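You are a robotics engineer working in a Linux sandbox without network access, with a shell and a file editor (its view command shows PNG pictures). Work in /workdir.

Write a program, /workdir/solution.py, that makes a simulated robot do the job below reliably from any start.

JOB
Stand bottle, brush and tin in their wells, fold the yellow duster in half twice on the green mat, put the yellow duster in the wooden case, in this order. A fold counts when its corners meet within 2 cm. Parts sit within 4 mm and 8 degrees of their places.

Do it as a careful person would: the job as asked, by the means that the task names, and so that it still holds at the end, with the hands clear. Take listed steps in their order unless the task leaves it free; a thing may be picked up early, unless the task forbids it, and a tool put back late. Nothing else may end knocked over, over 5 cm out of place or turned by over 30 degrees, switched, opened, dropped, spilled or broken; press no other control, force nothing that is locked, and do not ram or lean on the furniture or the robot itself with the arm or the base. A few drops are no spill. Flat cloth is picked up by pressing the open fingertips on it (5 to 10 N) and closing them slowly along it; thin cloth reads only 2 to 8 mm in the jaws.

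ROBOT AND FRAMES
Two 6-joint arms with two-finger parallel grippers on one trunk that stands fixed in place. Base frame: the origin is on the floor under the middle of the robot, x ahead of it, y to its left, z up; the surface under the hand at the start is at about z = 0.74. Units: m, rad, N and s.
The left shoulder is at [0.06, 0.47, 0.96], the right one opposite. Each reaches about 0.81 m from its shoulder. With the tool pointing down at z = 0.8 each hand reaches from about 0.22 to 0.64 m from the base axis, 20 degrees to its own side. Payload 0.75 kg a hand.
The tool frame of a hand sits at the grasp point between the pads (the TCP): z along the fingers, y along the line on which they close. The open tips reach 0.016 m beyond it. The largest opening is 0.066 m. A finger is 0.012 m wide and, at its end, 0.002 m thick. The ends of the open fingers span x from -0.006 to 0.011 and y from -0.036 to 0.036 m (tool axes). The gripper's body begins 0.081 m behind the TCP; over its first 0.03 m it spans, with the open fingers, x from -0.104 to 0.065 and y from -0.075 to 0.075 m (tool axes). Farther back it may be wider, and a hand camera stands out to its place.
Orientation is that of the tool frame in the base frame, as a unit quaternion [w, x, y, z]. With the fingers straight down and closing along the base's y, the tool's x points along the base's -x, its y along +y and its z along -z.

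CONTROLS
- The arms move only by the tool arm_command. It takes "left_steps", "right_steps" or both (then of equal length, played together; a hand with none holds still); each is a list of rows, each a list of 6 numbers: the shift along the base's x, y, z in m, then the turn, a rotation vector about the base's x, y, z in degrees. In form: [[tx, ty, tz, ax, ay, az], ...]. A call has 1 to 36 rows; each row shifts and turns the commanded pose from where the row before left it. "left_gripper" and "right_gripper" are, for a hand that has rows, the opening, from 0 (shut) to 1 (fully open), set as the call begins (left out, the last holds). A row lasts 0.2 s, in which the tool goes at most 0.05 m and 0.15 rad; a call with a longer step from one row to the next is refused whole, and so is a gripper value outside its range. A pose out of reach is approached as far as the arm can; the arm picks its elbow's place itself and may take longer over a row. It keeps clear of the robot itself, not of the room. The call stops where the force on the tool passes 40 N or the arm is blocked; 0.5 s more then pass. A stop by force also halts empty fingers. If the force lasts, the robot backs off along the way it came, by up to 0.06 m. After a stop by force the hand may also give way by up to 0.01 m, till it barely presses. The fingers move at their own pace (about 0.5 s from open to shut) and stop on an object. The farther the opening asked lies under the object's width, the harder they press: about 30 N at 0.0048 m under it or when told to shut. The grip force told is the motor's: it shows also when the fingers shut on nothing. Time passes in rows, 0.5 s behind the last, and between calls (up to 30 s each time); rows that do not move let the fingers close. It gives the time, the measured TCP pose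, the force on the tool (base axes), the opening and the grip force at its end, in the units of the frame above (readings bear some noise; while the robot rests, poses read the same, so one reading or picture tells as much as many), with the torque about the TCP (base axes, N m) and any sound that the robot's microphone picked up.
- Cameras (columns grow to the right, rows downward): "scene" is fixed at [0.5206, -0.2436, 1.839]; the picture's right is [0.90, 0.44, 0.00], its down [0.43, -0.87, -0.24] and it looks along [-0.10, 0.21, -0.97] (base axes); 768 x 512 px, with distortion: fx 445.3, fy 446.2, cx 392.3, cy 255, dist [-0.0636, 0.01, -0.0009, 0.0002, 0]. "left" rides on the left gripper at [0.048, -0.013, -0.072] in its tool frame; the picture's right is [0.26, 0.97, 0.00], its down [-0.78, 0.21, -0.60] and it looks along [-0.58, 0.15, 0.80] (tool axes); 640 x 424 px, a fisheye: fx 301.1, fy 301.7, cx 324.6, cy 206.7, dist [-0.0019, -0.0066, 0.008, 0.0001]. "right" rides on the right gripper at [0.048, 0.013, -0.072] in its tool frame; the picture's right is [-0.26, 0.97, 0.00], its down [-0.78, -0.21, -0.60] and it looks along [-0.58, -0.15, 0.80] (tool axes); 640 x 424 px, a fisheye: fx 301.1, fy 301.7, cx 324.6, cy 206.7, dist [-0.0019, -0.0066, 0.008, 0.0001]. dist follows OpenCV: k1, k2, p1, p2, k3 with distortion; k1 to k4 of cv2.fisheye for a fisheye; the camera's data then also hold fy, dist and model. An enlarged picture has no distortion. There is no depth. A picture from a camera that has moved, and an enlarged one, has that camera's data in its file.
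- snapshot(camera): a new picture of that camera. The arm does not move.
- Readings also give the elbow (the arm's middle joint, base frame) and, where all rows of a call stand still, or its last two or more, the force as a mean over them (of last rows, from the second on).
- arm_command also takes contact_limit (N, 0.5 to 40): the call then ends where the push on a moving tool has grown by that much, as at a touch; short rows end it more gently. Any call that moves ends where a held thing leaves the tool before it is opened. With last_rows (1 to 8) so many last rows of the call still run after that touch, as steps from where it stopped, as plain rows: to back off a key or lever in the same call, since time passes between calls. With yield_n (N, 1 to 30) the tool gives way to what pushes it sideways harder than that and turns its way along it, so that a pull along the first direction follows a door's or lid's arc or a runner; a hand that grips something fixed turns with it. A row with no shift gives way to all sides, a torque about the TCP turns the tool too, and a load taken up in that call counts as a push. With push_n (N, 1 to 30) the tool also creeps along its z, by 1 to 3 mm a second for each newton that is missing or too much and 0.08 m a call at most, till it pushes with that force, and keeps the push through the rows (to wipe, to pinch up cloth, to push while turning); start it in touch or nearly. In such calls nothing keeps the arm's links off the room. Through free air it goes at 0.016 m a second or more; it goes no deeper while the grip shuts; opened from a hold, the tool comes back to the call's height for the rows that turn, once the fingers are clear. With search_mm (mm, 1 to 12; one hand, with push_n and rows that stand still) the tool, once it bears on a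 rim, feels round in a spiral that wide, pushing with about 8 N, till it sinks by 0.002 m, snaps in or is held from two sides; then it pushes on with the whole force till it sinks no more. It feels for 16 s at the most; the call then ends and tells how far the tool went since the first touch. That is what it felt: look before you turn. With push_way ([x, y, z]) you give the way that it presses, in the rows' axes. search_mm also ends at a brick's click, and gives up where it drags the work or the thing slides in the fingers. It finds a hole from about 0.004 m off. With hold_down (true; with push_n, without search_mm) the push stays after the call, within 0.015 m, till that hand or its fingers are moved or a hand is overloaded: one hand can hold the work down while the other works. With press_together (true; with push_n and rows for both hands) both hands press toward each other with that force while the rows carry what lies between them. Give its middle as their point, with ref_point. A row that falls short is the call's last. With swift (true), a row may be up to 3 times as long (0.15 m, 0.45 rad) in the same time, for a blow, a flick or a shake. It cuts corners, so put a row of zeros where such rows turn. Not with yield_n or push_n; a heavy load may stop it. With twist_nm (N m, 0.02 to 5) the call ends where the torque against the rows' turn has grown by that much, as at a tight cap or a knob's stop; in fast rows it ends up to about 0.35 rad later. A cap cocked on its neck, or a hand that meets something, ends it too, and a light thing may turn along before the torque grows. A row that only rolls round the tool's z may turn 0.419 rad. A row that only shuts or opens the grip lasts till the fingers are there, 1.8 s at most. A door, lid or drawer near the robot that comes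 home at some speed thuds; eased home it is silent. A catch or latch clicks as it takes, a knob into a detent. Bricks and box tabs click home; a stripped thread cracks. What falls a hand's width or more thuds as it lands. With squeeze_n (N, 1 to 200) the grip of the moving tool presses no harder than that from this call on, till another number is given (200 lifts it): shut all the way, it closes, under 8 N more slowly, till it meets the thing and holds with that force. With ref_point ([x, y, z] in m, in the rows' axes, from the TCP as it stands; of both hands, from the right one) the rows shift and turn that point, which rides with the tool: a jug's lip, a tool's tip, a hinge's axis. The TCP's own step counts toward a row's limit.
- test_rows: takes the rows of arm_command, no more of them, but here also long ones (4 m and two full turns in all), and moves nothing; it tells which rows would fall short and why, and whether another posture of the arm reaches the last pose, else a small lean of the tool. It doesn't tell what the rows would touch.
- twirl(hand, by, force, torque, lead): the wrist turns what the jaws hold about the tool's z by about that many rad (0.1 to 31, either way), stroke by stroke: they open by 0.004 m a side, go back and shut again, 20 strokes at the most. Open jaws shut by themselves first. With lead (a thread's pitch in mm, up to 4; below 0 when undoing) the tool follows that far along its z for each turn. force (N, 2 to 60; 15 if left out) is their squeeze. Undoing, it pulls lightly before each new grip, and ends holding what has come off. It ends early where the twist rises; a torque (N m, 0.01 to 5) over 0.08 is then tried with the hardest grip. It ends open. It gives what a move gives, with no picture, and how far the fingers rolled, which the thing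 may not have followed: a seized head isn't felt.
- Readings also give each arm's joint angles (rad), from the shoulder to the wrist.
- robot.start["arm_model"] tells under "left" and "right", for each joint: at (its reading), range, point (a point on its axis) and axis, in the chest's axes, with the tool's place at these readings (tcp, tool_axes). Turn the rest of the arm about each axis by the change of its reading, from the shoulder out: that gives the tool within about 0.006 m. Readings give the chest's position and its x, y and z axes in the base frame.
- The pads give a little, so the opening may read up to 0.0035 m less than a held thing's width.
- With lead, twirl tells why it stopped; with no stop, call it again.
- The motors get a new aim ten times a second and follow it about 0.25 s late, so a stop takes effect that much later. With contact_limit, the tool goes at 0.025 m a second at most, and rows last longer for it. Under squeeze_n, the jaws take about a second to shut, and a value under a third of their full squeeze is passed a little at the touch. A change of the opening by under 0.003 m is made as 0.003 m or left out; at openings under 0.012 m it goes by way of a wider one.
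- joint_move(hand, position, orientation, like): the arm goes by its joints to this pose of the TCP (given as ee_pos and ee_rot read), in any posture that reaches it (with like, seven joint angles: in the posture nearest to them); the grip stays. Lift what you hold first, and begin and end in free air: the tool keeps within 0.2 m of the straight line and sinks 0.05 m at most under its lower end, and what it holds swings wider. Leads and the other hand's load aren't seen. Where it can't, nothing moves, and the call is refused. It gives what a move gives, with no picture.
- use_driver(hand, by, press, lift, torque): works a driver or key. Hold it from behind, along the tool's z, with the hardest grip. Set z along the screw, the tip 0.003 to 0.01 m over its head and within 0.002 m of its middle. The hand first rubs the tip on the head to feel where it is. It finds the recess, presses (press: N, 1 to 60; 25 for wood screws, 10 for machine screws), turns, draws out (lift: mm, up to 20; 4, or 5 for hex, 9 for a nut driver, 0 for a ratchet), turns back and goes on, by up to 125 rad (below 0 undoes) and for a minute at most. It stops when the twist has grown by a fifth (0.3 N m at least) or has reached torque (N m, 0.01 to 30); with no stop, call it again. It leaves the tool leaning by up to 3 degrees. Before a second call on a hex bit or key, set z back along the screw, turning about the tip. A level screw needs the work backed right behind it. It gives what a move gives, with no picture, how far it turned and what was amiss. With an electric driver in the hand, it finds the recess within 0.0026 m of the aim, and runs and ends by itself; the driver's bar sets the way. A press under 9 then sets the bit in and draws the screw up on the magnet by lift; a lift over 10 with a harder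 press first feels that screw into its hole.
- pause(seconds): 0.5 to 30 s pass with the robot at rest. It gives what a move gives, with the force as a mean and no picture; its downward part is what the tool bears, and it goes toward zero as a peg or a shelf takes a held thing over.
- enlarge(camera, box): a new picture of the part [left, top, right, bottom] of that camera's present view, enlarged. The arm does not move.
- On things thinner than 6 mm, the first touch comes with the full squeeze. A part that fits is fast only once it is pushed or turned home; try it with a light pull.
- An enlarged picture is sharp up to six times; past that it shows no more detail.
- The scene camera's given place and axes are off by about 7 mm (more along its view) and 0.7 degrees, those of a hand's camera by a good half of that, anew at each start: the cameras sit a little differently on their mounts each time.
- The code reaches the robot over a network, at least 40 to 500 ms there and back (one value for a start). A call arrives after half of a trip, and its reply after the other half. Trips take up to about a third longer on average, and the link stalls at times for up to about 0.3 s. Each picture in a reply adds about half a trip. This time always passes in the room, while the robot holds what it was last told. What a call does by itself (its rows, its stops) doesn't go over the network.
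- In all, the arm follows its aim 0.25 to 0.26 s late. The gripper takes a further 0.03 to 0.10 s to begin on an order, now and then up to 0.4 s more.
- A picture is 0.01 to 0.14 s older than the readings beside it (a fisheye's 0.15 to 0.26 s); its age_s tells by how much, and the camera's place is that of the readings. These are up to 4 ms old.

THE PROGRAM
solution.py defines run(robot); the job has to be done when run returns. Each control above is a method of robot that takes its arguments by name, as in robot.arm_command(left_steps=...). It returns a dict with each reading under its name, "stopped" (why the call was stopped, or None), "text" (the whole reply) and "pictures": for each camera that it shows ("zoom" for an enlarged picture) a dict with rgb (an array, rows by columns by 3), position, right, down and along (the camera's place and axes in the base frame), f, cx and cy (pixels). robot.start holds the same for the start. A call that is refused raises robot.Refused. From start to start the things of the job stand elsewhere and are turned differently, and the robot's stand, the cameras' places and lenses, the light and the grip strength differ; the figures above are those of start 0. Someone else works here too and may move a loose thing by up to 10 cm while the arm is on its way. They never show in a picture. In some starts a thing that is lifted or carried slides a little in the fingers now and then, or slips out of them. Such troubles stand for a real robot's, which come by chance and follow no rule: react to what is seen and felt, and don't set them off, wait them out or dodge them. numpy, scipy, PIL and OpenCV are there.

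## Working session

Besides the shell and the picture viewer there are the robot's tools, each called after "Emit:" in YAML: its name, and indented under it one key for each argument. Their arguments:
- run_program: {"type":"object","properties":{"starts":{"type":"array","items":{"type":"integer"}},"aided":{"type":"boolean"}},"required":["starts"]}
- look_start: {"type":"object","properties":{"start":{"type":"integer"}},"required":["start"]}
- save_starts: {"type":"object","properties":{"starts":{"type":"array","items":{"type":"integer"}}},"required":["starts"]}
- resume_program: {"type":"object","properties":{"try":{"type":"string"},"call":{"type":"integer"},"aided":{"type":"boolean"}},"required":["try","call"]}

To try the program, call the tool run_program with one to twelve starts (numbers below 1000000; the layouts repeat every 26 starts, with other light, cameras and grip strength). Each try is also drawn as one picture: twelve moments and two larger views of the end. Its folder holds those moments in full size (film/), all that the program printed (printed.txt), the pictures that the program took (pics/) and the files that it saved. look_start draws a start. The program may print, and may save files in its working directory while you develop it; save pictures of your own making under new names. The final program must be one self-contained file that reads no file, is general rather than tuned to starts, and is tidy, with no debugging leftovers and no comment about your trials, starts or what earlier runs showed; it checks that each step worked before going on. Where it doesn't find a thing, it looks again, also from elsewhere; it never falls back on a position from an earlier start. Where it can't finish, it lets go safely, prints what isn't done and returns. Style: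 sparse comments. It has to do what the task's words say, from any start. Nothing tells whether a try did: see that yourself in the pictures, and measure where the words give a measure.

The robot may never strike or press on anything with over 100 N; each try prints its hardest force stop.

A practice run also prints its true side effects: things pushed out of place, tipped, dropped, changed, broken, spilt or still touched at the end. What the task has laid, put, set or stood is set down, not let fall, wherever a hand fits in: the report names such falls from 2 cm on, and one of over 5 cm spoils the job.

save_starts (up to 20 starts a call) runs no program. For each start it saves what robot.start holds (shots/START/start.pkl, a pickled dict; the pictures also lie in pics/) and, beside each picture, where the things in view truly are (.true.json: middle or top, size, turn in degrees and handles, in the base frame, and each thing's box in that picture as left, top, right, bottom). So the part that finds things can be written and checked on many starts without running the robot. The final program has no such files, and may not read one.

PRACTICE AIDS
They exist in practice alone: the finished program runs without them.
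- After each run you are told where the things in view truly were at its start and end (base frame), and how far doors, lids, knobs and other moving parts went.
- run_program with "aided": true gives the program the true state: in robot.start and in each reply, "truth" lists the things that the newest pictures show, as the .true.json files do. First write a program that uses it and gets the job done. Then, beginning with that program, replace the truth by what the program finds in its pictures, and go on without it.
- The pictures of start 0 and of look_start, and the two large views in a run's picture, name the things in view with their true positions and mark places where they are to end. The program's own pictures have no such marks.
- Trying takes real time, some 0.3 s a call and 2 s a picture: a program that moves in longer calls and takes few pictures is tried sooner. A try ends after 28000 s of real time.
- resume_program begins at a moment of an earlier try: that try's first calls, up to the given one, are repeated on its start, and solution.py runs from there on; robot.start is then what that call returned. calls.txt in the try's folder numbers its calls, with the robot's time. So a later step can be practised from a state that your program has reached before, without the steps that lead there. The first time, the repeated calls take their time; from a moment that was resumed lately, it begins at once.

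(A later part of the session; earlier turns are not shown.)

View /workdir/v/a.png

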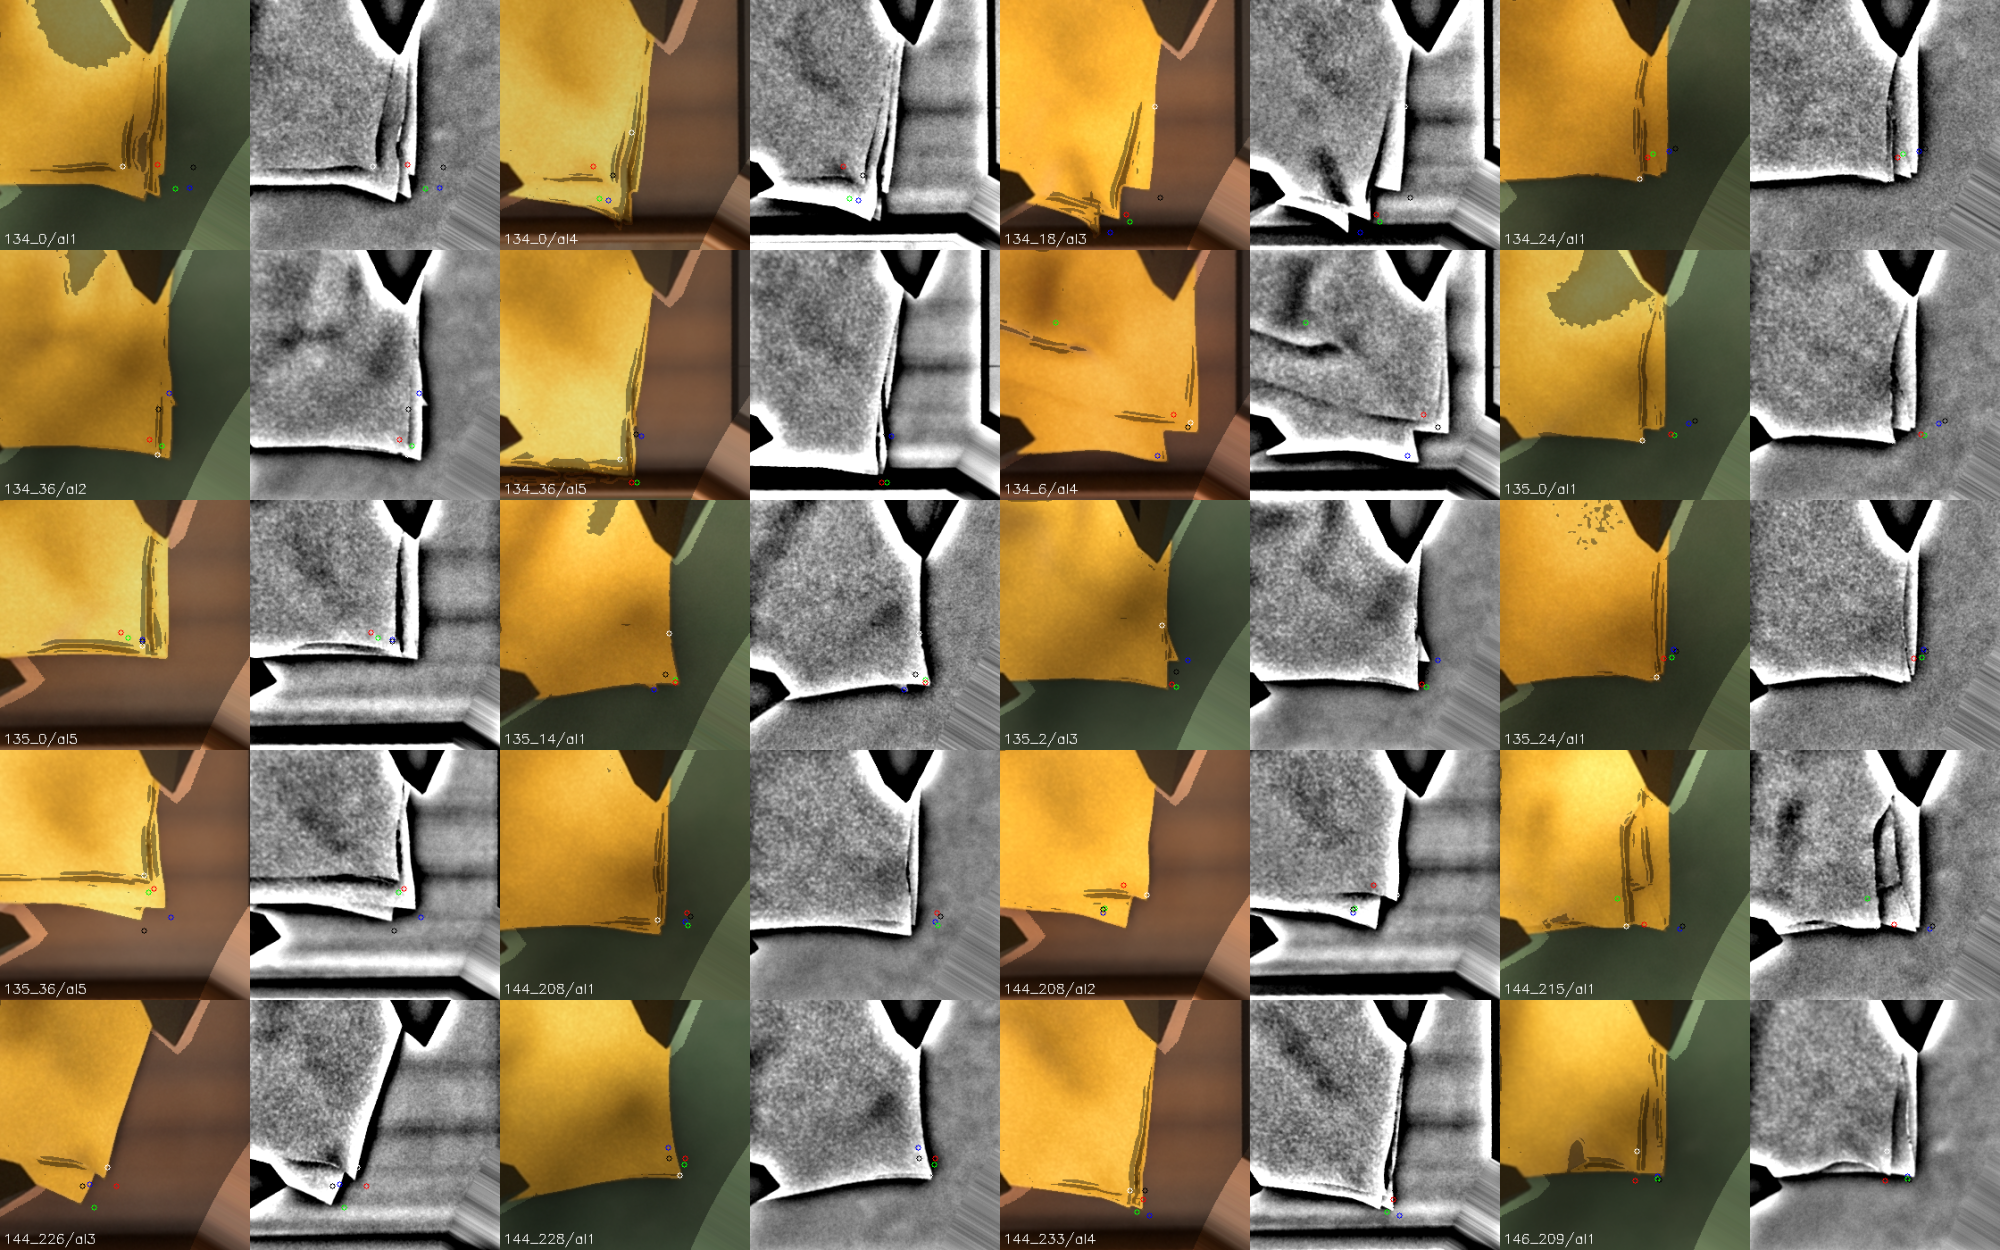

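```bash
cd /workdir && cat src/f_cloth.py
```

```text
# ---------------------------------------------------------------- the duster

EIGHTH = np.pi / 4


def clear_of_table(pose, gap=0.012):
    return pose + UP * max(0.0, TABLE + gap - (pose @ HAND_BODY)[:, 2].min())


def opened(mask, size):
    return cv2.morphologyEx(mask.astype(np.uint8), cv2.MORPH_OPEN, np.ones((size, size))) > 0


def grown(mask, size):
    return cv2.dilate(mask.astype(np.uint8), cv2.getStructuringElement(cv2.MORPH_ELLIPSE, (size, size))) > 0


def largest(mask):
    labels = cv2.connectedComponents(mask.astype(np.uint8))[1]
    return mask & (labels == np.bincount(labels.ravel(), labels.ravel() > 0).argmax())


def astride(arm, point, yaw, tilt):
    """The pose nearest to that heading and tilt with both open fingertips on the mat around the point, or None."""
    options = [(abs(more) + 4 * abs(turn), turn, tilt + more) for turn in np.linspace(-0.3, 0.3, 7)
               for more in np.arange(-0.6, 0.8, 0.04) if tilt + more < 0.8]
    for _, turn, tilt in sorted(options):
        pose = on_tips(point, tool_axes(yaw + turn, tilt), FULL_OPEN)
        if slack(inverse(arm.side, pose)) > 0.09 and room([pose], HAND_BODY, []) > 0.008:
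            return pose
    return None


class Outline:
    """The duster's outline around a point, and which parts of it are truly its edge."""

    def __init__(self, pic, middle, half, on_mat=True):
        view = TopView(pic, middle - half, middle + half, TABLE + 0.002, 0.001)
        red, warm, light = sample(tones(cv2.GaussianBlur(pic.rgb, (0, 0), 1)), view.pixels).transpose(2, 0, 1)
        open_view = view.seen & (sample(pic.hidden, view.pixels) == 0)
        green = open_view & (red < -0.08) & (warm > -0.05) & (light > 3.7)
        if green.sum() < 200:
            raise Trouble("the mat is not in sight")
        red, warm, light = (t - np.median(t[green]) for t in (red, warm, light))
        lit = view.seen & (light + (2 * red + warm) / 3 > np.where(open_view, -0.6, 0.1))
        not_mat = lit & (red > 0.06) & (red + warm + 0.6 * light.clip(0) > 0.3)
        yellow = opened(not_mat & (warm > 1.2 * red - 0.2), 3)
        cloth = opened(yellow | (not_mat & (light > 0.3) & grown(yellow, 13)), 3)
        cloth |= ~grown(~grown(cloth, 15), 15) & (red > 0.06)
        labels = cv2.connectedComponents(cloth.astype(np.uint8))[1]
        worth = np.bincount(labels.ravel(), (warm.clip(0.05, 0.5) * cloth).ravel())
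        if worth.max() < 20:
            raise Trouble("the duster is not in sight")
        self.pic = pic  #dev
        self.view, self.mask = view, (labels == worth.argmax()).astype(np.uint8)
        self.area = self.mask.sum() * view.cell ** 2
        rim = max(cv2.findContours(self.mask, cv2.RETR_EXTERNAL, cv2.CHAIN_APPROX_NONE)[0], key=len)[:, 0]
        mat = view.seen & (red < 0.1) & (np.abs(warm) < 0.25) & (light > np.where(open_view, -1.0, -0.5))
        other = opened(~mat & ~cloth & (on_mat | ~open_view), 3) | ~view.seen
        other[[0, -1]] = other[:, [0, -1]] = True
        self.sure = ~grown(other, 7)[rim[:, 1], rim[:, 0]]
        self.points = np.c_[view.low + rim[:, ::-1] * view.cell, np.full(len(rim), TABLE)]

    def box(self, yaw):
        """The heading nearest to yaw of the outline's sides, and its corners from the near left, anticlockwise."""
        yaw += wrap(np.radians(cv2.minAreaRect(self.points[:, :2].astype(np.float32))[2]) - yaw, np.pi / 2)
        return yaw, np.array([self.points[(self.points @ flat(yaw + k * EIGHTH)).argmax()] for k in (3, -3, -1, 1)])

    def corner(self, near, out, reach=0.035, tucked=False):
        """The corner that points out. Where its tip is tucked under, the place of that tip."""
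        offsets, across = self.points - near, np.cross(UP, out)
        ahead = np.where(norm(offsets) < reach, offsets @ out, -1)
        i = ahead.argmax()
        if not self.sure[i] or norm(offsets[i]) > reach - 0.003:
            return None
        sides = (self.points[(ahead > ahead[i] - 0.005) & (norm(offsets - offsets[i]) < 0.04)] - self.points[i]) @ across
        self.blunt = np.ptp(sides) / 2 - 0.005
        if self.blunt < 0.005 or not tucked:
            return self.points[i] + out * 0.001
        return self.points[i] + across * (sides.min() + sides.max()) / 2 - out * self.blunt * 0.7

    def square(self, near, ways, span=(0.015, 0.1), reach=0.03):
        """Where two edges meet that run from about near along the two ways, and how far they are turned."""
        points = self.points[self.sure]
        corner, turn = near, 0.0
        for width in (reach, 0.012, 0.006, 0.004):
            a, b = (rot_z(turn) @ way for way in ways)
            rows, gaps = [], []
            for k, (along, across) in enumerate([(a, b), (b, a)]):
                run, off = (points - corner) @ along, (points - corner) @ across
                on = (run > span[0]) & (run < span[1]) & (np.abs(off) < width)
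                if on.sum() < 12:
                    return None, 0.0
                on &= np.abs(off - np.median(off[on])) < 0.008
                lever = run[on] * (np.cross(UP, along) @ across)
                rows.append(np.c_[np.tile(np.eye(2)[k], (on.sum(), 1)), lever])
                gaps.append(off[on])
            x = np.linalg.lstsq(np.vstack(rows + [[0, 0, 0.05]]), np.concatenate(gaps + [[0]]), rcond=None)[0]
            corner, turn = corner + x[0] * b + x[1] * a, turn + x[2]
        return corner, turn

    def edge(self, near, out, half=0.01, reach=0.04):
        """How far beyond near the edge that faces out lies."""
        offsets = self.points[self.sure] - near
        on = (np.abs(offsets @ np.cross(UP, out)) < half) & (np.abs(offsets @ out) < reach)
        return np.median(offsets[on] @ out) if on.sum() > 5 else None

    def hem(self, out):
        """The outward heading, near out, of the longest straight piece of the edge, and a point on it."""
        points, options = self.points[self.sure], []
        for yaw in out + np.radians(np.arange(-35, 36)):
            ahead = points @ flat(yaw)
            on = ahead > ahead.max(initial=-1) - 0.006
            options.append((on.sum(), yaw, points[on]))
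        count, yaw, points = max(options, key=lambda option: option[0])
        return (yaw, points.mean(0)) if count > 60 else None

    def covered(self, point, radius):
        """The share of a disc that the duster covers."""
        return self.mask[norm(self.view.points[..., :2] - point[:2]) < radius].mean()


def stacked_tips(pic, corner):
    """The top layer's tip and the two outermost tips of the stack, in the frame of its open corner, or None."""
    grid = np.mgrid[-190:90, -190:90, 0:1][..., 0].transpose(1, 2, 0) * 0.0005
    pixels = pic.project(corner @ grid)
    red, warm, light = tones(sample(pic.rgb, pixels)).transpose(2, 0, 1)
    seen = pic.holds(pixels) & (sample(pic.hidden, pixels) == 0) & (light > 2.8)
    if seen.mean() < 0.4:
        return None
    yellow = cv2.GaussianBlur(warm - red.clip(0), (0, 0), 1)
    low, high = np.percentile(yellow[seen], [25, 85])
    cloth = largest(opened(seen & (yellow > (low + high) / 2), 3))
    inner = ~grown(~cloth, 7)
    if high - low < 0.15 or inner.mean() < 0.1:
        return None

    def blurred(across, along):
        sums = [cv2.GaussianBlur(np.float32(image * inner), (0, 0), across, sigmaY=along) for image in (light, 1)]
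        return sums[0] / (sums[1] + 1e-6)

    lines = np.maximum(abs(blurred(1.5, 5) - blurred(3.5, 5)), abs(blurred(5, 1.5) - blurred(5, 3.5)))
    marks = seen & ~cloth | inner & (lines > max(4.5 * np.median(lines[inner]), 0.004))
    wedge = cv2.fillPoly(np.zeros((111, 111), np.float32), [np.int32([[110, 110], [0, 85], [85, 0]])], 1)
    top = cloth & (cv2.filter2D(np.float32(marks), -1, wedge, anchor=(110, 110), borderType=cv2.BORDER_CONSTANT) < 6)
    stacked_tips.dbg = sample(pic.rgb, pixels), marks, top  #dev
    sharp = cloth & ~grown(~seen, 21) & (cv2.GaussianBlur(np.float32(cloth), (0, 0), 4) < 0.45)
    if not (top.any() and sharp.any()):
        return None
    return np.array([grid[mask][(grid[mask] @ flat(way)).argmax()] for mask, way in ((top, 1.15), (sharp, 0.2), (sharp, 1.37))])


class Duster:
    DEPTH, SLACK = 0.022, 0.02
    HEM, YAW = np.array([0.402, 0.103, TABLE]), -0.95

    def __init__(self, rig):
        self.rig, self.depth, self.width = rig, {}, None

    def overview(self, middle, half):
        self.rig.park()
        return Outline(self.rig.look(corners_of(middle, [half, half, 0])), middle, half)

    def find(self):
        """The heading and the corners of the open duster."""
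        for i, pic in enumerate(self.rig.lookouts(self.rig.right)):
            try:
                outline = Outline(pic, np.array([0.55, -0.15, TABLE]), 0.45)
                outline = outline if i else self.overview(outline.points.mean(0), 0.24)
            except Trouble:
                continue
            yaw, corners = outline.box(0)
            sides = norm(corners - np.roll(corners, 1, 0))
            print('duster', i, '%.3f' % outline.area, mm(np.r_[sides[:3]]))  #dev
            if sides.min() > 0.2 and outline.area > 0.85 * sides[0] * sides[1]:
                return yaw, corners
        raise Trouble("the duster is not seen lying open")

    def outline(self, arm, near, half=0.12, on_mat=True):
        try:
            self.pic = arm.look(); self.o = Outline(self.pic, near, half, on_mat); return self.o  #dev
            return Outline(arm.look(), near, half, on_mat)
        except Trouble:
            return None

    def find_corner(self, arm, near, out, reach=0.035, tucked=False, on_mat=True):
        outline = self.outline(arm, near, on_mat=on_mat)
        return outline and outline.corner(near, out, reach, tucked)

    def drag(self, corner, out, by):
        """Draw the open duster along with the fingertips pressed on a corner."""
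        rig, arm = self.rig, self.rig.right
        pose = arm.reach(corner - out * 0.04 + UP * 0.001, tool_axes(heading(out) - np.pi / 2))
        rig.travel({arm: pose + UP * 0.06}, grips={arm: 0})
        rig.land({arm: pose}, {arm: 0.0015})
        rig.nudge({arm: out * by}, int(by / 0.006) + 1)
        rig.lift([arm], 0.06)

    def scoop(self, goals):
        """Press the open fingers on the mat on both sides of a corner, and close them on it."""
        rig = self.rig
        rig.land(goals, {rig.left: 0.004, rig.right: 0.0028}, {arm: FULL_OPEN for arm in goals})
        for _ in range(4):
            widths = {arm: arm.width for arm in goals}
            rig.nudge({arm: np.zeros(3) for arm in goals}, 7, 0, grips={arm: 0 for arm in goals}, squeeze_n=30)
            if all(arm.width < 0.003 or width - arm.width < 0.001 for arm, width in widths.items()):
                break
        for arm in goals:
            arm.resync()
        print('scoop', ['%.0f:%.1f' % ((a.tip[2] - TABLE) * 1e3, a.width * 1e3) for a in goals])  #dev

    def around(self, arm, corner, inward, tilt, depth=DEPTH):
        pose = astride(arm, corner + flat(inward) * depth, inward, tilt)
        if pose is None:
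            raise Trouble("a corner of the duster is out of reach")
        print('astride %.2f %.2f' % (wrap(heading(-pose.R[:, 0]) - inward), np.arcsin(-pose.R[2, 0])))  #dev
        return pose

    def holding(self, arm, corner, yaw, back=0.0):
        """The pose of a hand that holds its corner of the hem, with the duster lying toward yaw."""
        inward = yaw - arm.sign * EIGHTH
        return arm.reach(corner + flat(inward) * self.depth[arm], tool_axes(inward, 0.14 - back))

    def hem_ends(self, middle, yaw, width):
        return {arm: middle + flat(yaw + np.pi / 2) * arm.sign * width / 2 for arm in self.rig.arms}

    def carry_hem(self, route, step=0.03, back=0.0, **options):
        routes = {arm: [self.holding(arm, self.hem_ends(middle, yaw, self.width - self.SLACK)[arm], yaw, back)
                        for middle, yaw in route] for arm in self.rig.arms}
        if self.rig.move(routes, step, holding=True, **options) or min(arm.width for arm in routes) < 0.0003:
            raise Trouble("the duster slipped out of a hand")

    def take_hem(self, corners, yaw):
        rig = self.rig
        corners = dict(zip(rig.arms, corners))
        self.depth = {arm: self.DEPTH for arm in corners}
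        rig.travel({arm: self.holding(arm, k, yaw) + UP * 0.045 for arm, k in corners.items()},
                   grips={arm: FULL_OPEN for arm in corners}, rest=1)
        todo, self.width = rig.arms, None
        for leeway in (0.0095, 0.013, 0.02):
            for arm in todo:
                seen = self.find_corner(arm, corners[arm], -flat(yaw - arm.sign * EIGHTH), 0.07, on_mat=False)
                if seen is None:
                    keep(self.pic, 'nocorner')  #dev
                    raise Trouble("a corner of the duster is not where it was seen")
                corners[arm] = seen
            self.width = self.width or norm(corners[rig.left] - corners[rig.right])
            self.scoop({arm: self.around(arm, corners[arm], yaw - arm.sign * EIGHTH, 0.14) for arm in todo})
            offsets = {arm: (arm.tip - k) @ rot_z(yaw - arm.sign * EIGHTH) for arm, k in corners.items()}
            print('at', [mm(o)[:2] for o in offsets.values()])  #dev
            todo = [arm for arm in todo if not 0.0005 < arm.width < 0.008 or abs(offsets[arm][1]) > leeway]
            if not todo:
                self.depth = {arm: offset[0] for arm, offset in offsets.items()}
                return corners[rig.left], corners[rig.right]
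            rig.lift(todo, 0.045, grips={arm: FULL_OPEN for arm in todo}, rest=1)
        raise Trouble("the duster's corners could not be picked up")

    def lower_corners(self, middle, yaw):
        """The corners of the half that lies on the mat, if it lies smooth."""
        rig = self.rig
        self.carry_hem([(middle + flat(yaw) * 0.05 + UP * 0.07, yaw)], 0.015, back=0.3, rest=1)
        outline = self.outline(rig.right, middle, 0.22)
        line = outline and outline.hem(yaw + np.pi)
        if line:
            yaw = line[0] - np.pi
            middle = middle + flat(yaw) * ((line[1] - middle) @ flat(yaw))
        below = {}
        for ahead, aside in [(0.028, 0), (0.022, -0.015), (0.022, 0.015), (0.045, 0)]:
            self.carry_hem([(middle + rot_z(yaw) @ [ahead, aside, 0.05], yaw)], 0.015, back=0.3, rest=1)
            for arm, near in self.hem_ends(middle, yaw, self.width).items():
                if below.get(arm) is None:
                    below[arm] = self.find_corner(arm, near, -flat(yaw - arm.sign * EIGHTH), 0.06, True)
                    keep(self.pic, f'below{arm.side[0]}'); print('blunt %.0f' % (getattr(self.o, 'blunt', 0) * 1e3))  #dev
            if all(k is not None for k in below.values()):
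                width = norm(below[rig.left] - below[rig.right])
                print('below', ahead, aside, round(np.degrees(yaw)), round((width - self.width) * 1e3))  #dev
                return below if -0.03 < width - self.width < 0.012 else None
< truncated lines 281-320 >
...n=12):
        """The held corner swings about the pivot on a circle that leans toward the spine, turning over as it goes."""
        first, last = Pose(start, arm.aim.R), Pose(start, tool_axes(heading(s - v), -tilt))
        side = v * np.cos(0.58) + UP * np.sin(0.58)
        angles = [np.arctan2((p - pivot) @ v, (pivot - p) @ s) for p in (start, end)]

        def circle(t):
            angle = np.interp(t, [0, 1], angles)
            return pivot + 0.107 * (side * np.sin(angle) - s * np.cos(angle))

        route = []
        for t in np.linspace(0, 1, n + 1)[1:]:
            point = circle(t) + (start - circle(0)) * max(0, 1 - 3 * t) + (end - circle(1)) * max(0, 3 * t - 2)
            point = point + s * 0.025 * np.sin(min(2 * t, 1) * np.pi)
            route.append(clear_of_table(arm.reach(point, first.toward(last, min(1, 1.15 * t)).R)))
        return route

    def take_layers(self, arm, corner, inward):
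        """Lift both layers at a corner of the folded duster. Returns where the corner lay."""
        rig = self.rig
        for attempt in range(4):
            rig.travel({arm: arm.reach(corner + inward * 0.018, tool_axes(heading(inward), 0.2)) + UP * 0.05},
                       grips={arm: FULL_OPEN}, rest=1)
            corner = self.find_corner(arm, corner, -inward)
            if corner is None:
                raise Trouble("a corner of the duster is not where it was seen")
            keep(self.pic, f'before2{attempt}')  #dev
            pose = self.around(arm, corner, heading(inward), 0.75 - 0.15 * attempt, 0.019)
            arm.follow([pose + UP * 0.04])
            self.scoop({arm: pose})
            print('dep', mm(arm.tip - corner, heading(inward))[:2])  #dev
            arm.follow([pose + UP * 0.012], 0.008, free=False)
            arm.follow([pose + inward * 0.005 + UP * 0.03], 0.008, rest=1)
            outline = self.outline(arm, corner)
            keep(self.pic, f'up2{attempt}', corner=corner); print('up2 %.2f' % (outline.covered(corner + inward * 0.014, 0.008) if outline else -1))  #dev
            if arm.width > 0.0005 and (outline is None or outline.covered(corner + inward * 0.014, 0.008) < 0.5):
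                return corner
            arm.follow([pose + inward * 0.008 + UP * 0.006], 0.008)
            arm.grip(0.02, 4)
            arm.follow([arm.aim + UP * 0.02, arm.aim + UP * 0.05], 0.01)
        raise Trouble("the two layers of the duster could not be picked up together")

    def from_above(self, near, *ways):
        try:
            outline = Outline(self.rig.look(corners_of(near, [0.1, 0.1, 0])), near, 0.1)
        except Trouble:
            return None
        return outline.square(near, ways, (0.015, 0.07))[0]

    def second_fold(self, corner, target):
        rig, arm = self.rig, self.rig.left
        s = unit(target - corner)
        v = np.cross(s, UP)
        rig.travel({arm: arm.reach(target + (v - s) * 0.03 + UP * 0.08, tool_axes(heading(v - s), 0.1))},
                   grips={arm: FULL_OPEN}, rest=1)
        outline = self.outline(arm, target, 0.14)
        seen = outline and outline.square(target, (-s, v))[0]
        target = target if seen is None else seen
        keep(self.pic, 'tgt', target=target, s=s, v=v); print('G', seen is not None)  #dev
        rig.travel({arm: arm.reach(corner + unit(s + v) * 0.018, tool_axes(heading(s + v), 0.2)) + UP * 0.05})
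        before = self.from_above(target, -s, v)
        corner = self.take_layers(arm, corner, unit(s + v))
        after = self.from_above(target, -s, v)
        print('shift', None if before is None or after is None else mm(after - before, heading(s))[:2])  #dev
        shift = v * -0.006 - s * 0.012 if before is None or after is None else after - before
        target = target + shift
        s = unit(target - corner)
        v = np.cross(s, UP)
        out = unit(s - v)
        route = self.peel_route(arm, corner + unit(s + v) * 0.02 + UP * 0.012, (corner + target) / 2,
                                target - s * 0.055 + v * 0.038 + UP * 0.035, s, v, 0.8)
        end = target - s * (0.015 - 1.13 * shift @ s) + v * (0.025 - 1.7 * shift @ s) + UP * 0.03
        arm.follow(route, 0.015)
        arm.follow([clear_of_table(on_tips(end, route[-1].R), 0.006)], 0.005, rest=1)
        if arm.width < 0.0003:
            raise Trouble("the duster slipped out of the hand")
        at = arm.aim
        arm.grip(0.024, 6)
        arm.follow([at + out * 0.03 + UP * 0.003, at + out * 0.045 + UP * 0.025, at + out * 0.05 + UP * 0.07], 0.008)
        self.stroke(target + v * 0.004 - out * 0.055 + UP * 0.004, out, np.linspace(0.013, 0.064, 7), 0.09)
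        self.pat(arm, target + v * 0.004, out)
        self.square_up(Pose(target + UP * 0.004, rot_z(heading(s))), on_mat=True)
        return target + (v - s) * 0.065, heading(s)

    def stroke(self, pin, way, openings, lean):
        """One fingertip pins the layers while the other, which stands toward way, slides over them."""
        rig, arm = self.rig, self.rig.left
        pose = self.clamp(pin, -way, openings[0], -lean)
        rig.travel({arm: pose + UP * 0.06}, grips={arm: openings[0]})
        rig.land({arm: pose}, {arm: 0.002})
        pin = arm.tip - way * arm.width / 2
        for opening, wider in zip(openings[1:], np.diff(openings)):
            ahead = np.clip((pin - arm.tip) @ way + opening / 2, *sorted([0, 1.2 * wider]))
            rig.nudge({arm: way * ahead + UP * lean * wider / 2}, 1, int(wider < 0), grips={arm: opening})
        print('pin', mm(arm.tip - way * arm.width / 2 - pin, heading(way)), arm.reading('force'))  #dev
        rig.lift([arm], 0.06)

    def pat(self, arm, corner, out):
        """Press the turned-up tips down."""
        axes = tool_axes(heading(-out))
        self.rig.travel({arm: arm.reach(corner - out * 0.03 + UP * 0.07, axes)}, grips={arm: 0})
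        for inside in (0.028, 0.014):
            pose = arm.reach(corner - out * inside, axes)
            arm.follow([pose + UP * 0.03, pose - UP * 0.001], 0.008, rest=1)
            arm.follow([pose + UP * 0.03], 0.01, free=False)
        arm.follow([arm.aim + UP * 0.05])

    def folded(self, middle, yaw, size):
        """The outline, its heading and its corners, where the duster has about the size that the fold should leave."""
        outline = self.overview(middle, max(size) / 2 + 0.07)
        yaw, corners = outline.box(yaw)
        seen = np.ptp(outline.points @ rot_z(yaw), axis=0)[:2]
        print('size', mm(np.r_[seen - size, 0])[:2])  #dev
        if np.abs(seen - size).max() > 0.055:
            raise Trouble("a fold of the duster did not hold")
        return outline, yaw, corners

    def fold(self):
        """Fold the duster twice. Returns the middle of the last fold's edge, and the way from there across the duster."""
        rig = self.rig
        for attempts_left in range(4, -1, -1):
            yaw, corners = self.find()
            short = norm((corners[0] - SHOULDER[rig.left.side])[:2]) - 0.65
            if short > 0.012 and attempts_left:
                self.drag(corners[0], unit(corners[0] - corners[2]), short + 0.01)
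                continue
            size = np.ptp(corners @ rot_z(yaw), axis=0)[:2] / [2, 1]
            try:
                _, yaw, corners = self.folded(*self.first_fold(corners, yaw), size)
                break
            except Trouble as trouble:
                print('AGAIN', trouble)  #dev
                if not attempts_left:
                    raise trouble
                rig.let_go()
        outline, yaw, corners = self.folded(*self.second_fold(corners[1], corners[0]), size[::-1] / [2, 1])
        gaps(rig, 'MAT', yaw, ALL); keep(outline.pic, 'mat', true=getattr(rig, 'true', 0))  #dev
        edge = (corners[0] + corners[1]) / 2
        return edge - flat(yaw) * (outline.edge(edge, -flat(yaw), 0.02) or 0), flat(yaw)

    def clamp(self, point, inward, width=0.0, lean=0.17):
        """The left hand's pose across an edge, with its inner fingertip at the point."""
        R = rot(np.cross(inward, UP) * lean)
        return self.rig.left.reach(point - R @ inward * width / 2, R @ tool_axes(heading(inward) + np.pi / 2))

    def take_stack(self, edge, inward):
        """The inner fingertip stays on the layers while the outer one sweeps their folded edge up against it."""
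        rig, arm = self.rig, self.rig.left
        roll = wrap(heading(inward) - heading(edge - inward * 0.04 - SHOULDER[arm.side])) + np.pi / 2
        inward = rot_z(-max(0, roll - 2.72)) @ inward
        for depth in (0.022, 0.024, 0.02):
            width = depth + 0.013
            rig.travel({arm: self.clamp(edge + inward * 0.01 + UP * 0.05, inward, width)}, grips={arm: width}, rest=1)
            outline = self.outline(arm, edge)
            edge = edge - inward * ((outline and outline.edge(edge, -inward, 0.02)) or 0)
            point = edge + inward * depth
            openings = [*np.linspace(width, 0.008, int(width / 0.006) + 1), 0.0]
            poses = [self.clamp(point + UP * 0.005, inward, w, 0.005 / max(w, 0.014)) for w in openings]
            rig.land({arm: poses[0]}, {arm: 0.0025})
            for opening, before, pose in zip(openings[1:], poses, poses[1:]):
                gap = before.gap(pose)
                ahead = (point - arm.tip) @ inward - max(opening, 0.004) / 2 + 0.001
                gap[:3] += inward * (np.clip(ahead, 0, 0.008) - gap[:3] @ inward)
                rig.nudge({arm: gap}, 2, 1, grips={arm: opening})
                print('sweep %.0f %.0f z%.1f in%.0f l%.2f F%.0f' % (opening * 1e3, arm.width * 1e3, (arm.tip[2] - TABLE) * 1e3, (arm.tip - edge) @ inward * 1e3, -arm.pose.R[:, 2] @ inward, arm.reading('force')[2]))  #dev
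            rig.nudge({arm: np.zeros(3)}, 2, 0)
            arm.resync()
            print('shut3 %.1f' % (arm.width * 1e3))  #dev
            if arm.width > 0.0012:
                return point, heading(inward)
            rig.lift([arm], 0.05, grips={arm: width})
        raise Trouble("the folded duster could not be picked up")

    def stow(self, edge, inward, case):
        """Draw the duster by its folded edge over the wall into the case."""
        rig, arm, aside = self.rig, self.rig.left, 0.008
        trail = np.arctan2(-aside, 0.06)
        start, yaw = self.take_stack(edge + np.cross(UP, inward) * aside, inward)
        rig.where = arm.tip * [1, 1, 0] + UP * TABLE; gaps(rig, 'shut', heading(inward), ALL)  #dev
        end, way = case @ [aside - 0.046, 0.064, 0], flat(case.yaw + np.pi / 2 + trail)
        behind = start + flat(heading(inward) + trail) * 0.08
        skew, route = yaw - heading(inward) - trail, []
        guides = np.array([start, start + (start - behind) * 1.2, end - way * 0.36, end - way * 0.23])
        for t in np.linspace(0, 1, 25)[1:]:
            route.append(([(1 - t) ** 3, 3 * t * (1 - t) ** 2, 3 * t * t * (1 - t), t ** 3] @ guides, 0.012))
        profile = [0, 0.012, 0.035, 0.18, 0.22], [0.016, 0.03, 0.04, 0.04, 0.012]
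        route += [(end - way * back, np.interp(back, *profile)) for back in np.arange(0.22, -0.001, -0.01)]
        poses = []
        for point, high in route:
            behind = point + unit(behind - point) * 0.08
            poses.append(self.clamp(point + UP * high, flat(heading(behind - point) + skew), 0, 0.25))
        arm.follow(poses[:4], 0.015, free=False, holding=True)
        arm.follow(poses[4:], 0.015, holding=True, rest=1)
        if arm.width < 0.0005:
            raise Trouble("the folded duster slipped out of the hand")
        arm.grip(0.018, 5)
        arm.follow([arm.aim + UP * 0.02, arm.aim + UP * 0.09], 0.01)
        return self.square_up(case @ Pose([0.02, -0.065, FLOOR + 0.004], rot_z(-np.pi / 2)), on_mat=False)

    def see_tips(self, corner):
        rig, arm = self.rig, self.rig.left
        rig.travel({arm: arm.reach(corner @ [-0.03, -0.03, 0.06], tool_axes(corner.yaw - 3 * EIGHTH, -0.25))},
                   grips={arm: FULL_OPEN}, rest=1)
        pic = arm.look()
        tips = stacked_tips(pic, corner)
        rig.where = corner.p; gaps(rig, 'AL', corner.yaw, ALL); self.n = getattr(self, 'n', 0) + 1; keep(pic, f'al{self.n}', true=getattr(rig, 'true', 0), corner=(corner.p, corner.R))  #dev
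        print('tips', *([] if tips is None else [mm(t)[:2] for t in tips]))  #dev
        return tips

    def draw(self, corner, upper, lower, axis, short):
        """Pin the layers that stick out along an axis, and swing the upper ones over them."""
        out, along = np.eye(3)[axis], np.eye(3)[1 - axis]
        over = max(0.0, (upper - lower) @ along)
        slant = np.clip(np.arctan2(over, short), 0.25, 0.55)
        by = np.clip(0.9 * np.hypot(short, over), 0.011, 0.024)
        pin = upper + out * 0.65 * short - along * (0.013 + 0.056 * np.sin(slant)) - UP * 0.003
        print('DRAW', 'xy'[axis], round(by * 1e3), '%.2f' % slant)  #dev
        self.stroke(corner @ pin, corner.R @ (along * np.sin(slant) - out * np.cos(slant)),
                    np.linspace(0.056, 0.056 - by, int(by / 0.005) + 2), 0.04)

    def square_up(self, corner, on_mat):
        """Bring the tips together over the lowest one, which lies near the corner. Returns how far they lie apart."""
        spread, lowest = np.inf, np.array([0.004, 0.004 if on_mat else np.inf])
        for draws_left in range(3, -1, -1):
            tips = self.see_tips(corner)
            if tips is None:
                continue
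            # A wrinkle can pass for the edge of a short top layer, so on the mat the outline has to confirm it.
            if on_mat and tips[0][0] < -0.016 and tips[0][1] > tips[2][1] - 0.008:
                tips[0] = tips[2]
            spread = norm(tips[:, None] - tips).max()
            upper = tips[:2].mean(0) if tips[1][0] > lowest[0] + 0.008 else tips[0]
            short = np.minimum(tips[1:].diagonal(), lowest) - upper[:2]
            axis = short.argmax()
            if spread < 0.0145 or short[axis] < 0.006 or not draws_left:
                break
            self.draw(corner, upper, tips[1 + axis], axis, short[axis])
        return spread


def duster_in(case, pic):
    """The duster's points in the case's frame, if it lies inside the walls."""
    view = TopView(pic, case.p - 0.2, case.p + 0.2, TABLE + FLOOR + 0.004, 0.001)
    red, warm, _ = sample(tones(cv2.GaussianBlur(pic.rgb, (0, 0), 1)), view.pixels).transpose(2, 0, 1)
    points = case.inv() @ view.points
    yellow = opened(view.seen & (sample(pic.hidden, view.pixels) == 0) & (warm > 1.2 * red + 0.1) & (red > 0), 3)
    cloth = points[largest(yellow & (points[..., 0] < INSERT_X))]
    if len(cloth) < 4000:
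        return None
    low, high = np.percentile(cloth[:, :2], [1, 99], axis=0)
    print('in case', len(cloth), mm(np.r_[low, 0])[:2], mm(np.r_[high, 0])[:2]); keep(pic, 'case', case=(case.p, case.R))  #dev
    if (high - low).min() < 0.06 or (np.maximum(-low, high) > CASE_HALF + 0.01).any():
        return None
    return cloth
```

```bash
cd /workdir && cat src/h_job.py && cat mk.sh && cat tp.py && wc -l src/*.py
```

```text
# ---------------------------------------------------------------- the job

PARKING = Pose([0.4, 0.52, TABLE])


def job(rig, todo):
    """Does the steps, and strikes each from the list when it is done."""
    bench = Bench(rig, Survey(rig, find_case(rig)).run())
    bench.see_case()
    home = bench.case
    bench.locate(bench.parts)
    bench.bring(bench.working_place(), 0.02)
    for part in bench.parts:
        bench.handle(part)
        todo.pop(0)

    bench.bring(PARKING, 0.02)
    duster = Duster(rig)
    edge, inward = duster.fold()
    todo.pop(0)
    spread = duster.stow(edge, inward, bench.case)
    cloth = duster_in(bench.case, bench.look_into(bench.case))
    if cloth is not None:
        low, high = np.percentile(cloth[:, :2], [1, 99], axis=0)
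        bench.cloth = Solid(Pose(np.r_[(low + high) / 2, 0]), (high - low) / 2, 0.02)

    bench.bring(home, 0.015)
    print('HOME', mm(bench.case.p - home.p)[:2], '%.1f' % np.degrees(bench.case.yaw - home.yaw)); rig.where = home.p; gaps(rig, 'END', home.yaw - np.pi / 2, ALL)  #dev
    todo.pop()
    rig.park()
    if duster_in(bench.case, rig.look(bench.case @ corners_of([0, 0, 0.015], [0.2, 0.17, 0.015]))) is None:
        raise Trouble("the duster is not seen inside the case")
    todo.pop()
    if spread > 0.02:
        todo.append("make the folded duster's corners meet within 2 cm")
        raise Trouble("the duster's layers would not slide together")


def run(robot):
    rig = Rig(robot)
    todo = [f"stand the {part.name} in its well" for part in all_parts()]
    todo += ["fold the duster twice", "put the duster in the case", "bring the case back to its place"]
    try:
        job(rig, todo)
    except (Trouble, robot.Refused) as trouble:
        rig.let_go()
        rig.park()
        print(f"Stopped: {trouble}. Not done: {'; '.join(todo)}.")
#!/bin/bash
cd /workdir; cat src/[a-y]_*.py dev.py "$@" tail.py > solution.py; python3 -m py_compile solution.py
import sys,glob; exec(open('base.py').read())
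if len(sys.argv)>1 and sys.argv[1].endswith('.py'): exec(open(sys.argv[1]).read())
fs=sorted(f for r in (134,135,144,146) for f in glob.glob(f'runs/{r}_*/al*.pkl'))
errs=[];ims=[];seen=set()
for f in fs:
    p,d=fetch(f); c=Pose(*d['corner']); t=stacked_tips(p,c); k=c.inv()@d['true']
    if t is None: print(f,'None'); continue
    e=norm((t[0]-k[2])[:2]); errs.append(e)
    if e>.009:
        key=(f.split('/')[1],c.p[2]>.746)
        if key in seen and 'all' not in sys.argv: continue
        seen.add(key)
        rgb,marks,top=stacked_tips.dbg; im=np.ascontiguousarray(rgb.clip(0,255).astype(np.uint8))
        g=cv2.cvtColor(im,cv2.COLOR_RGB2GRAY).astype(np.float32); h=((g-cv2.GaussianBlur(g,(0,0),12))*8+128).clip(0,255).astype(np.uint8); h=np.dstack([h]*3); 
        im[marks]=im[marks]*.6
        for pt,col in [(k[0],(0,0,255)),(k[1],(0,255,0)),(k[2],(255,0,0)),(k[3],(0,0,0)),(t[0],(255,255,255))]:
            for q in (im,h): cv2.circle(q,(int(pt[1]/.0005+190),int(pt[0]/.0005+190)),3,col,1)
        cv2.putText(im,f[5:-4].replace('start',''),(3,272),0,.5,(255,255,255),1); ims.append(np.hstack([im,h]))
errs=np.array(errs); print(len(errs),'median %.1f'%(np.median(errs)*1e3),'>6:',(errs>.006).sum(),'>9:',(errs>.009).sum(),'>15:',(errs>.015).sum())
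if ims: sheet(ims[:20],4,500)
   177 src/a_geom.py
   289 src/b_arm.py
   305 src/c_fit.py
   167 src/d_survey.py
   202 src/e_parts.py
   572 src/f_cloth.py
   437 src/g_wells.py
    50 src/h_job.py
  2199 total
```

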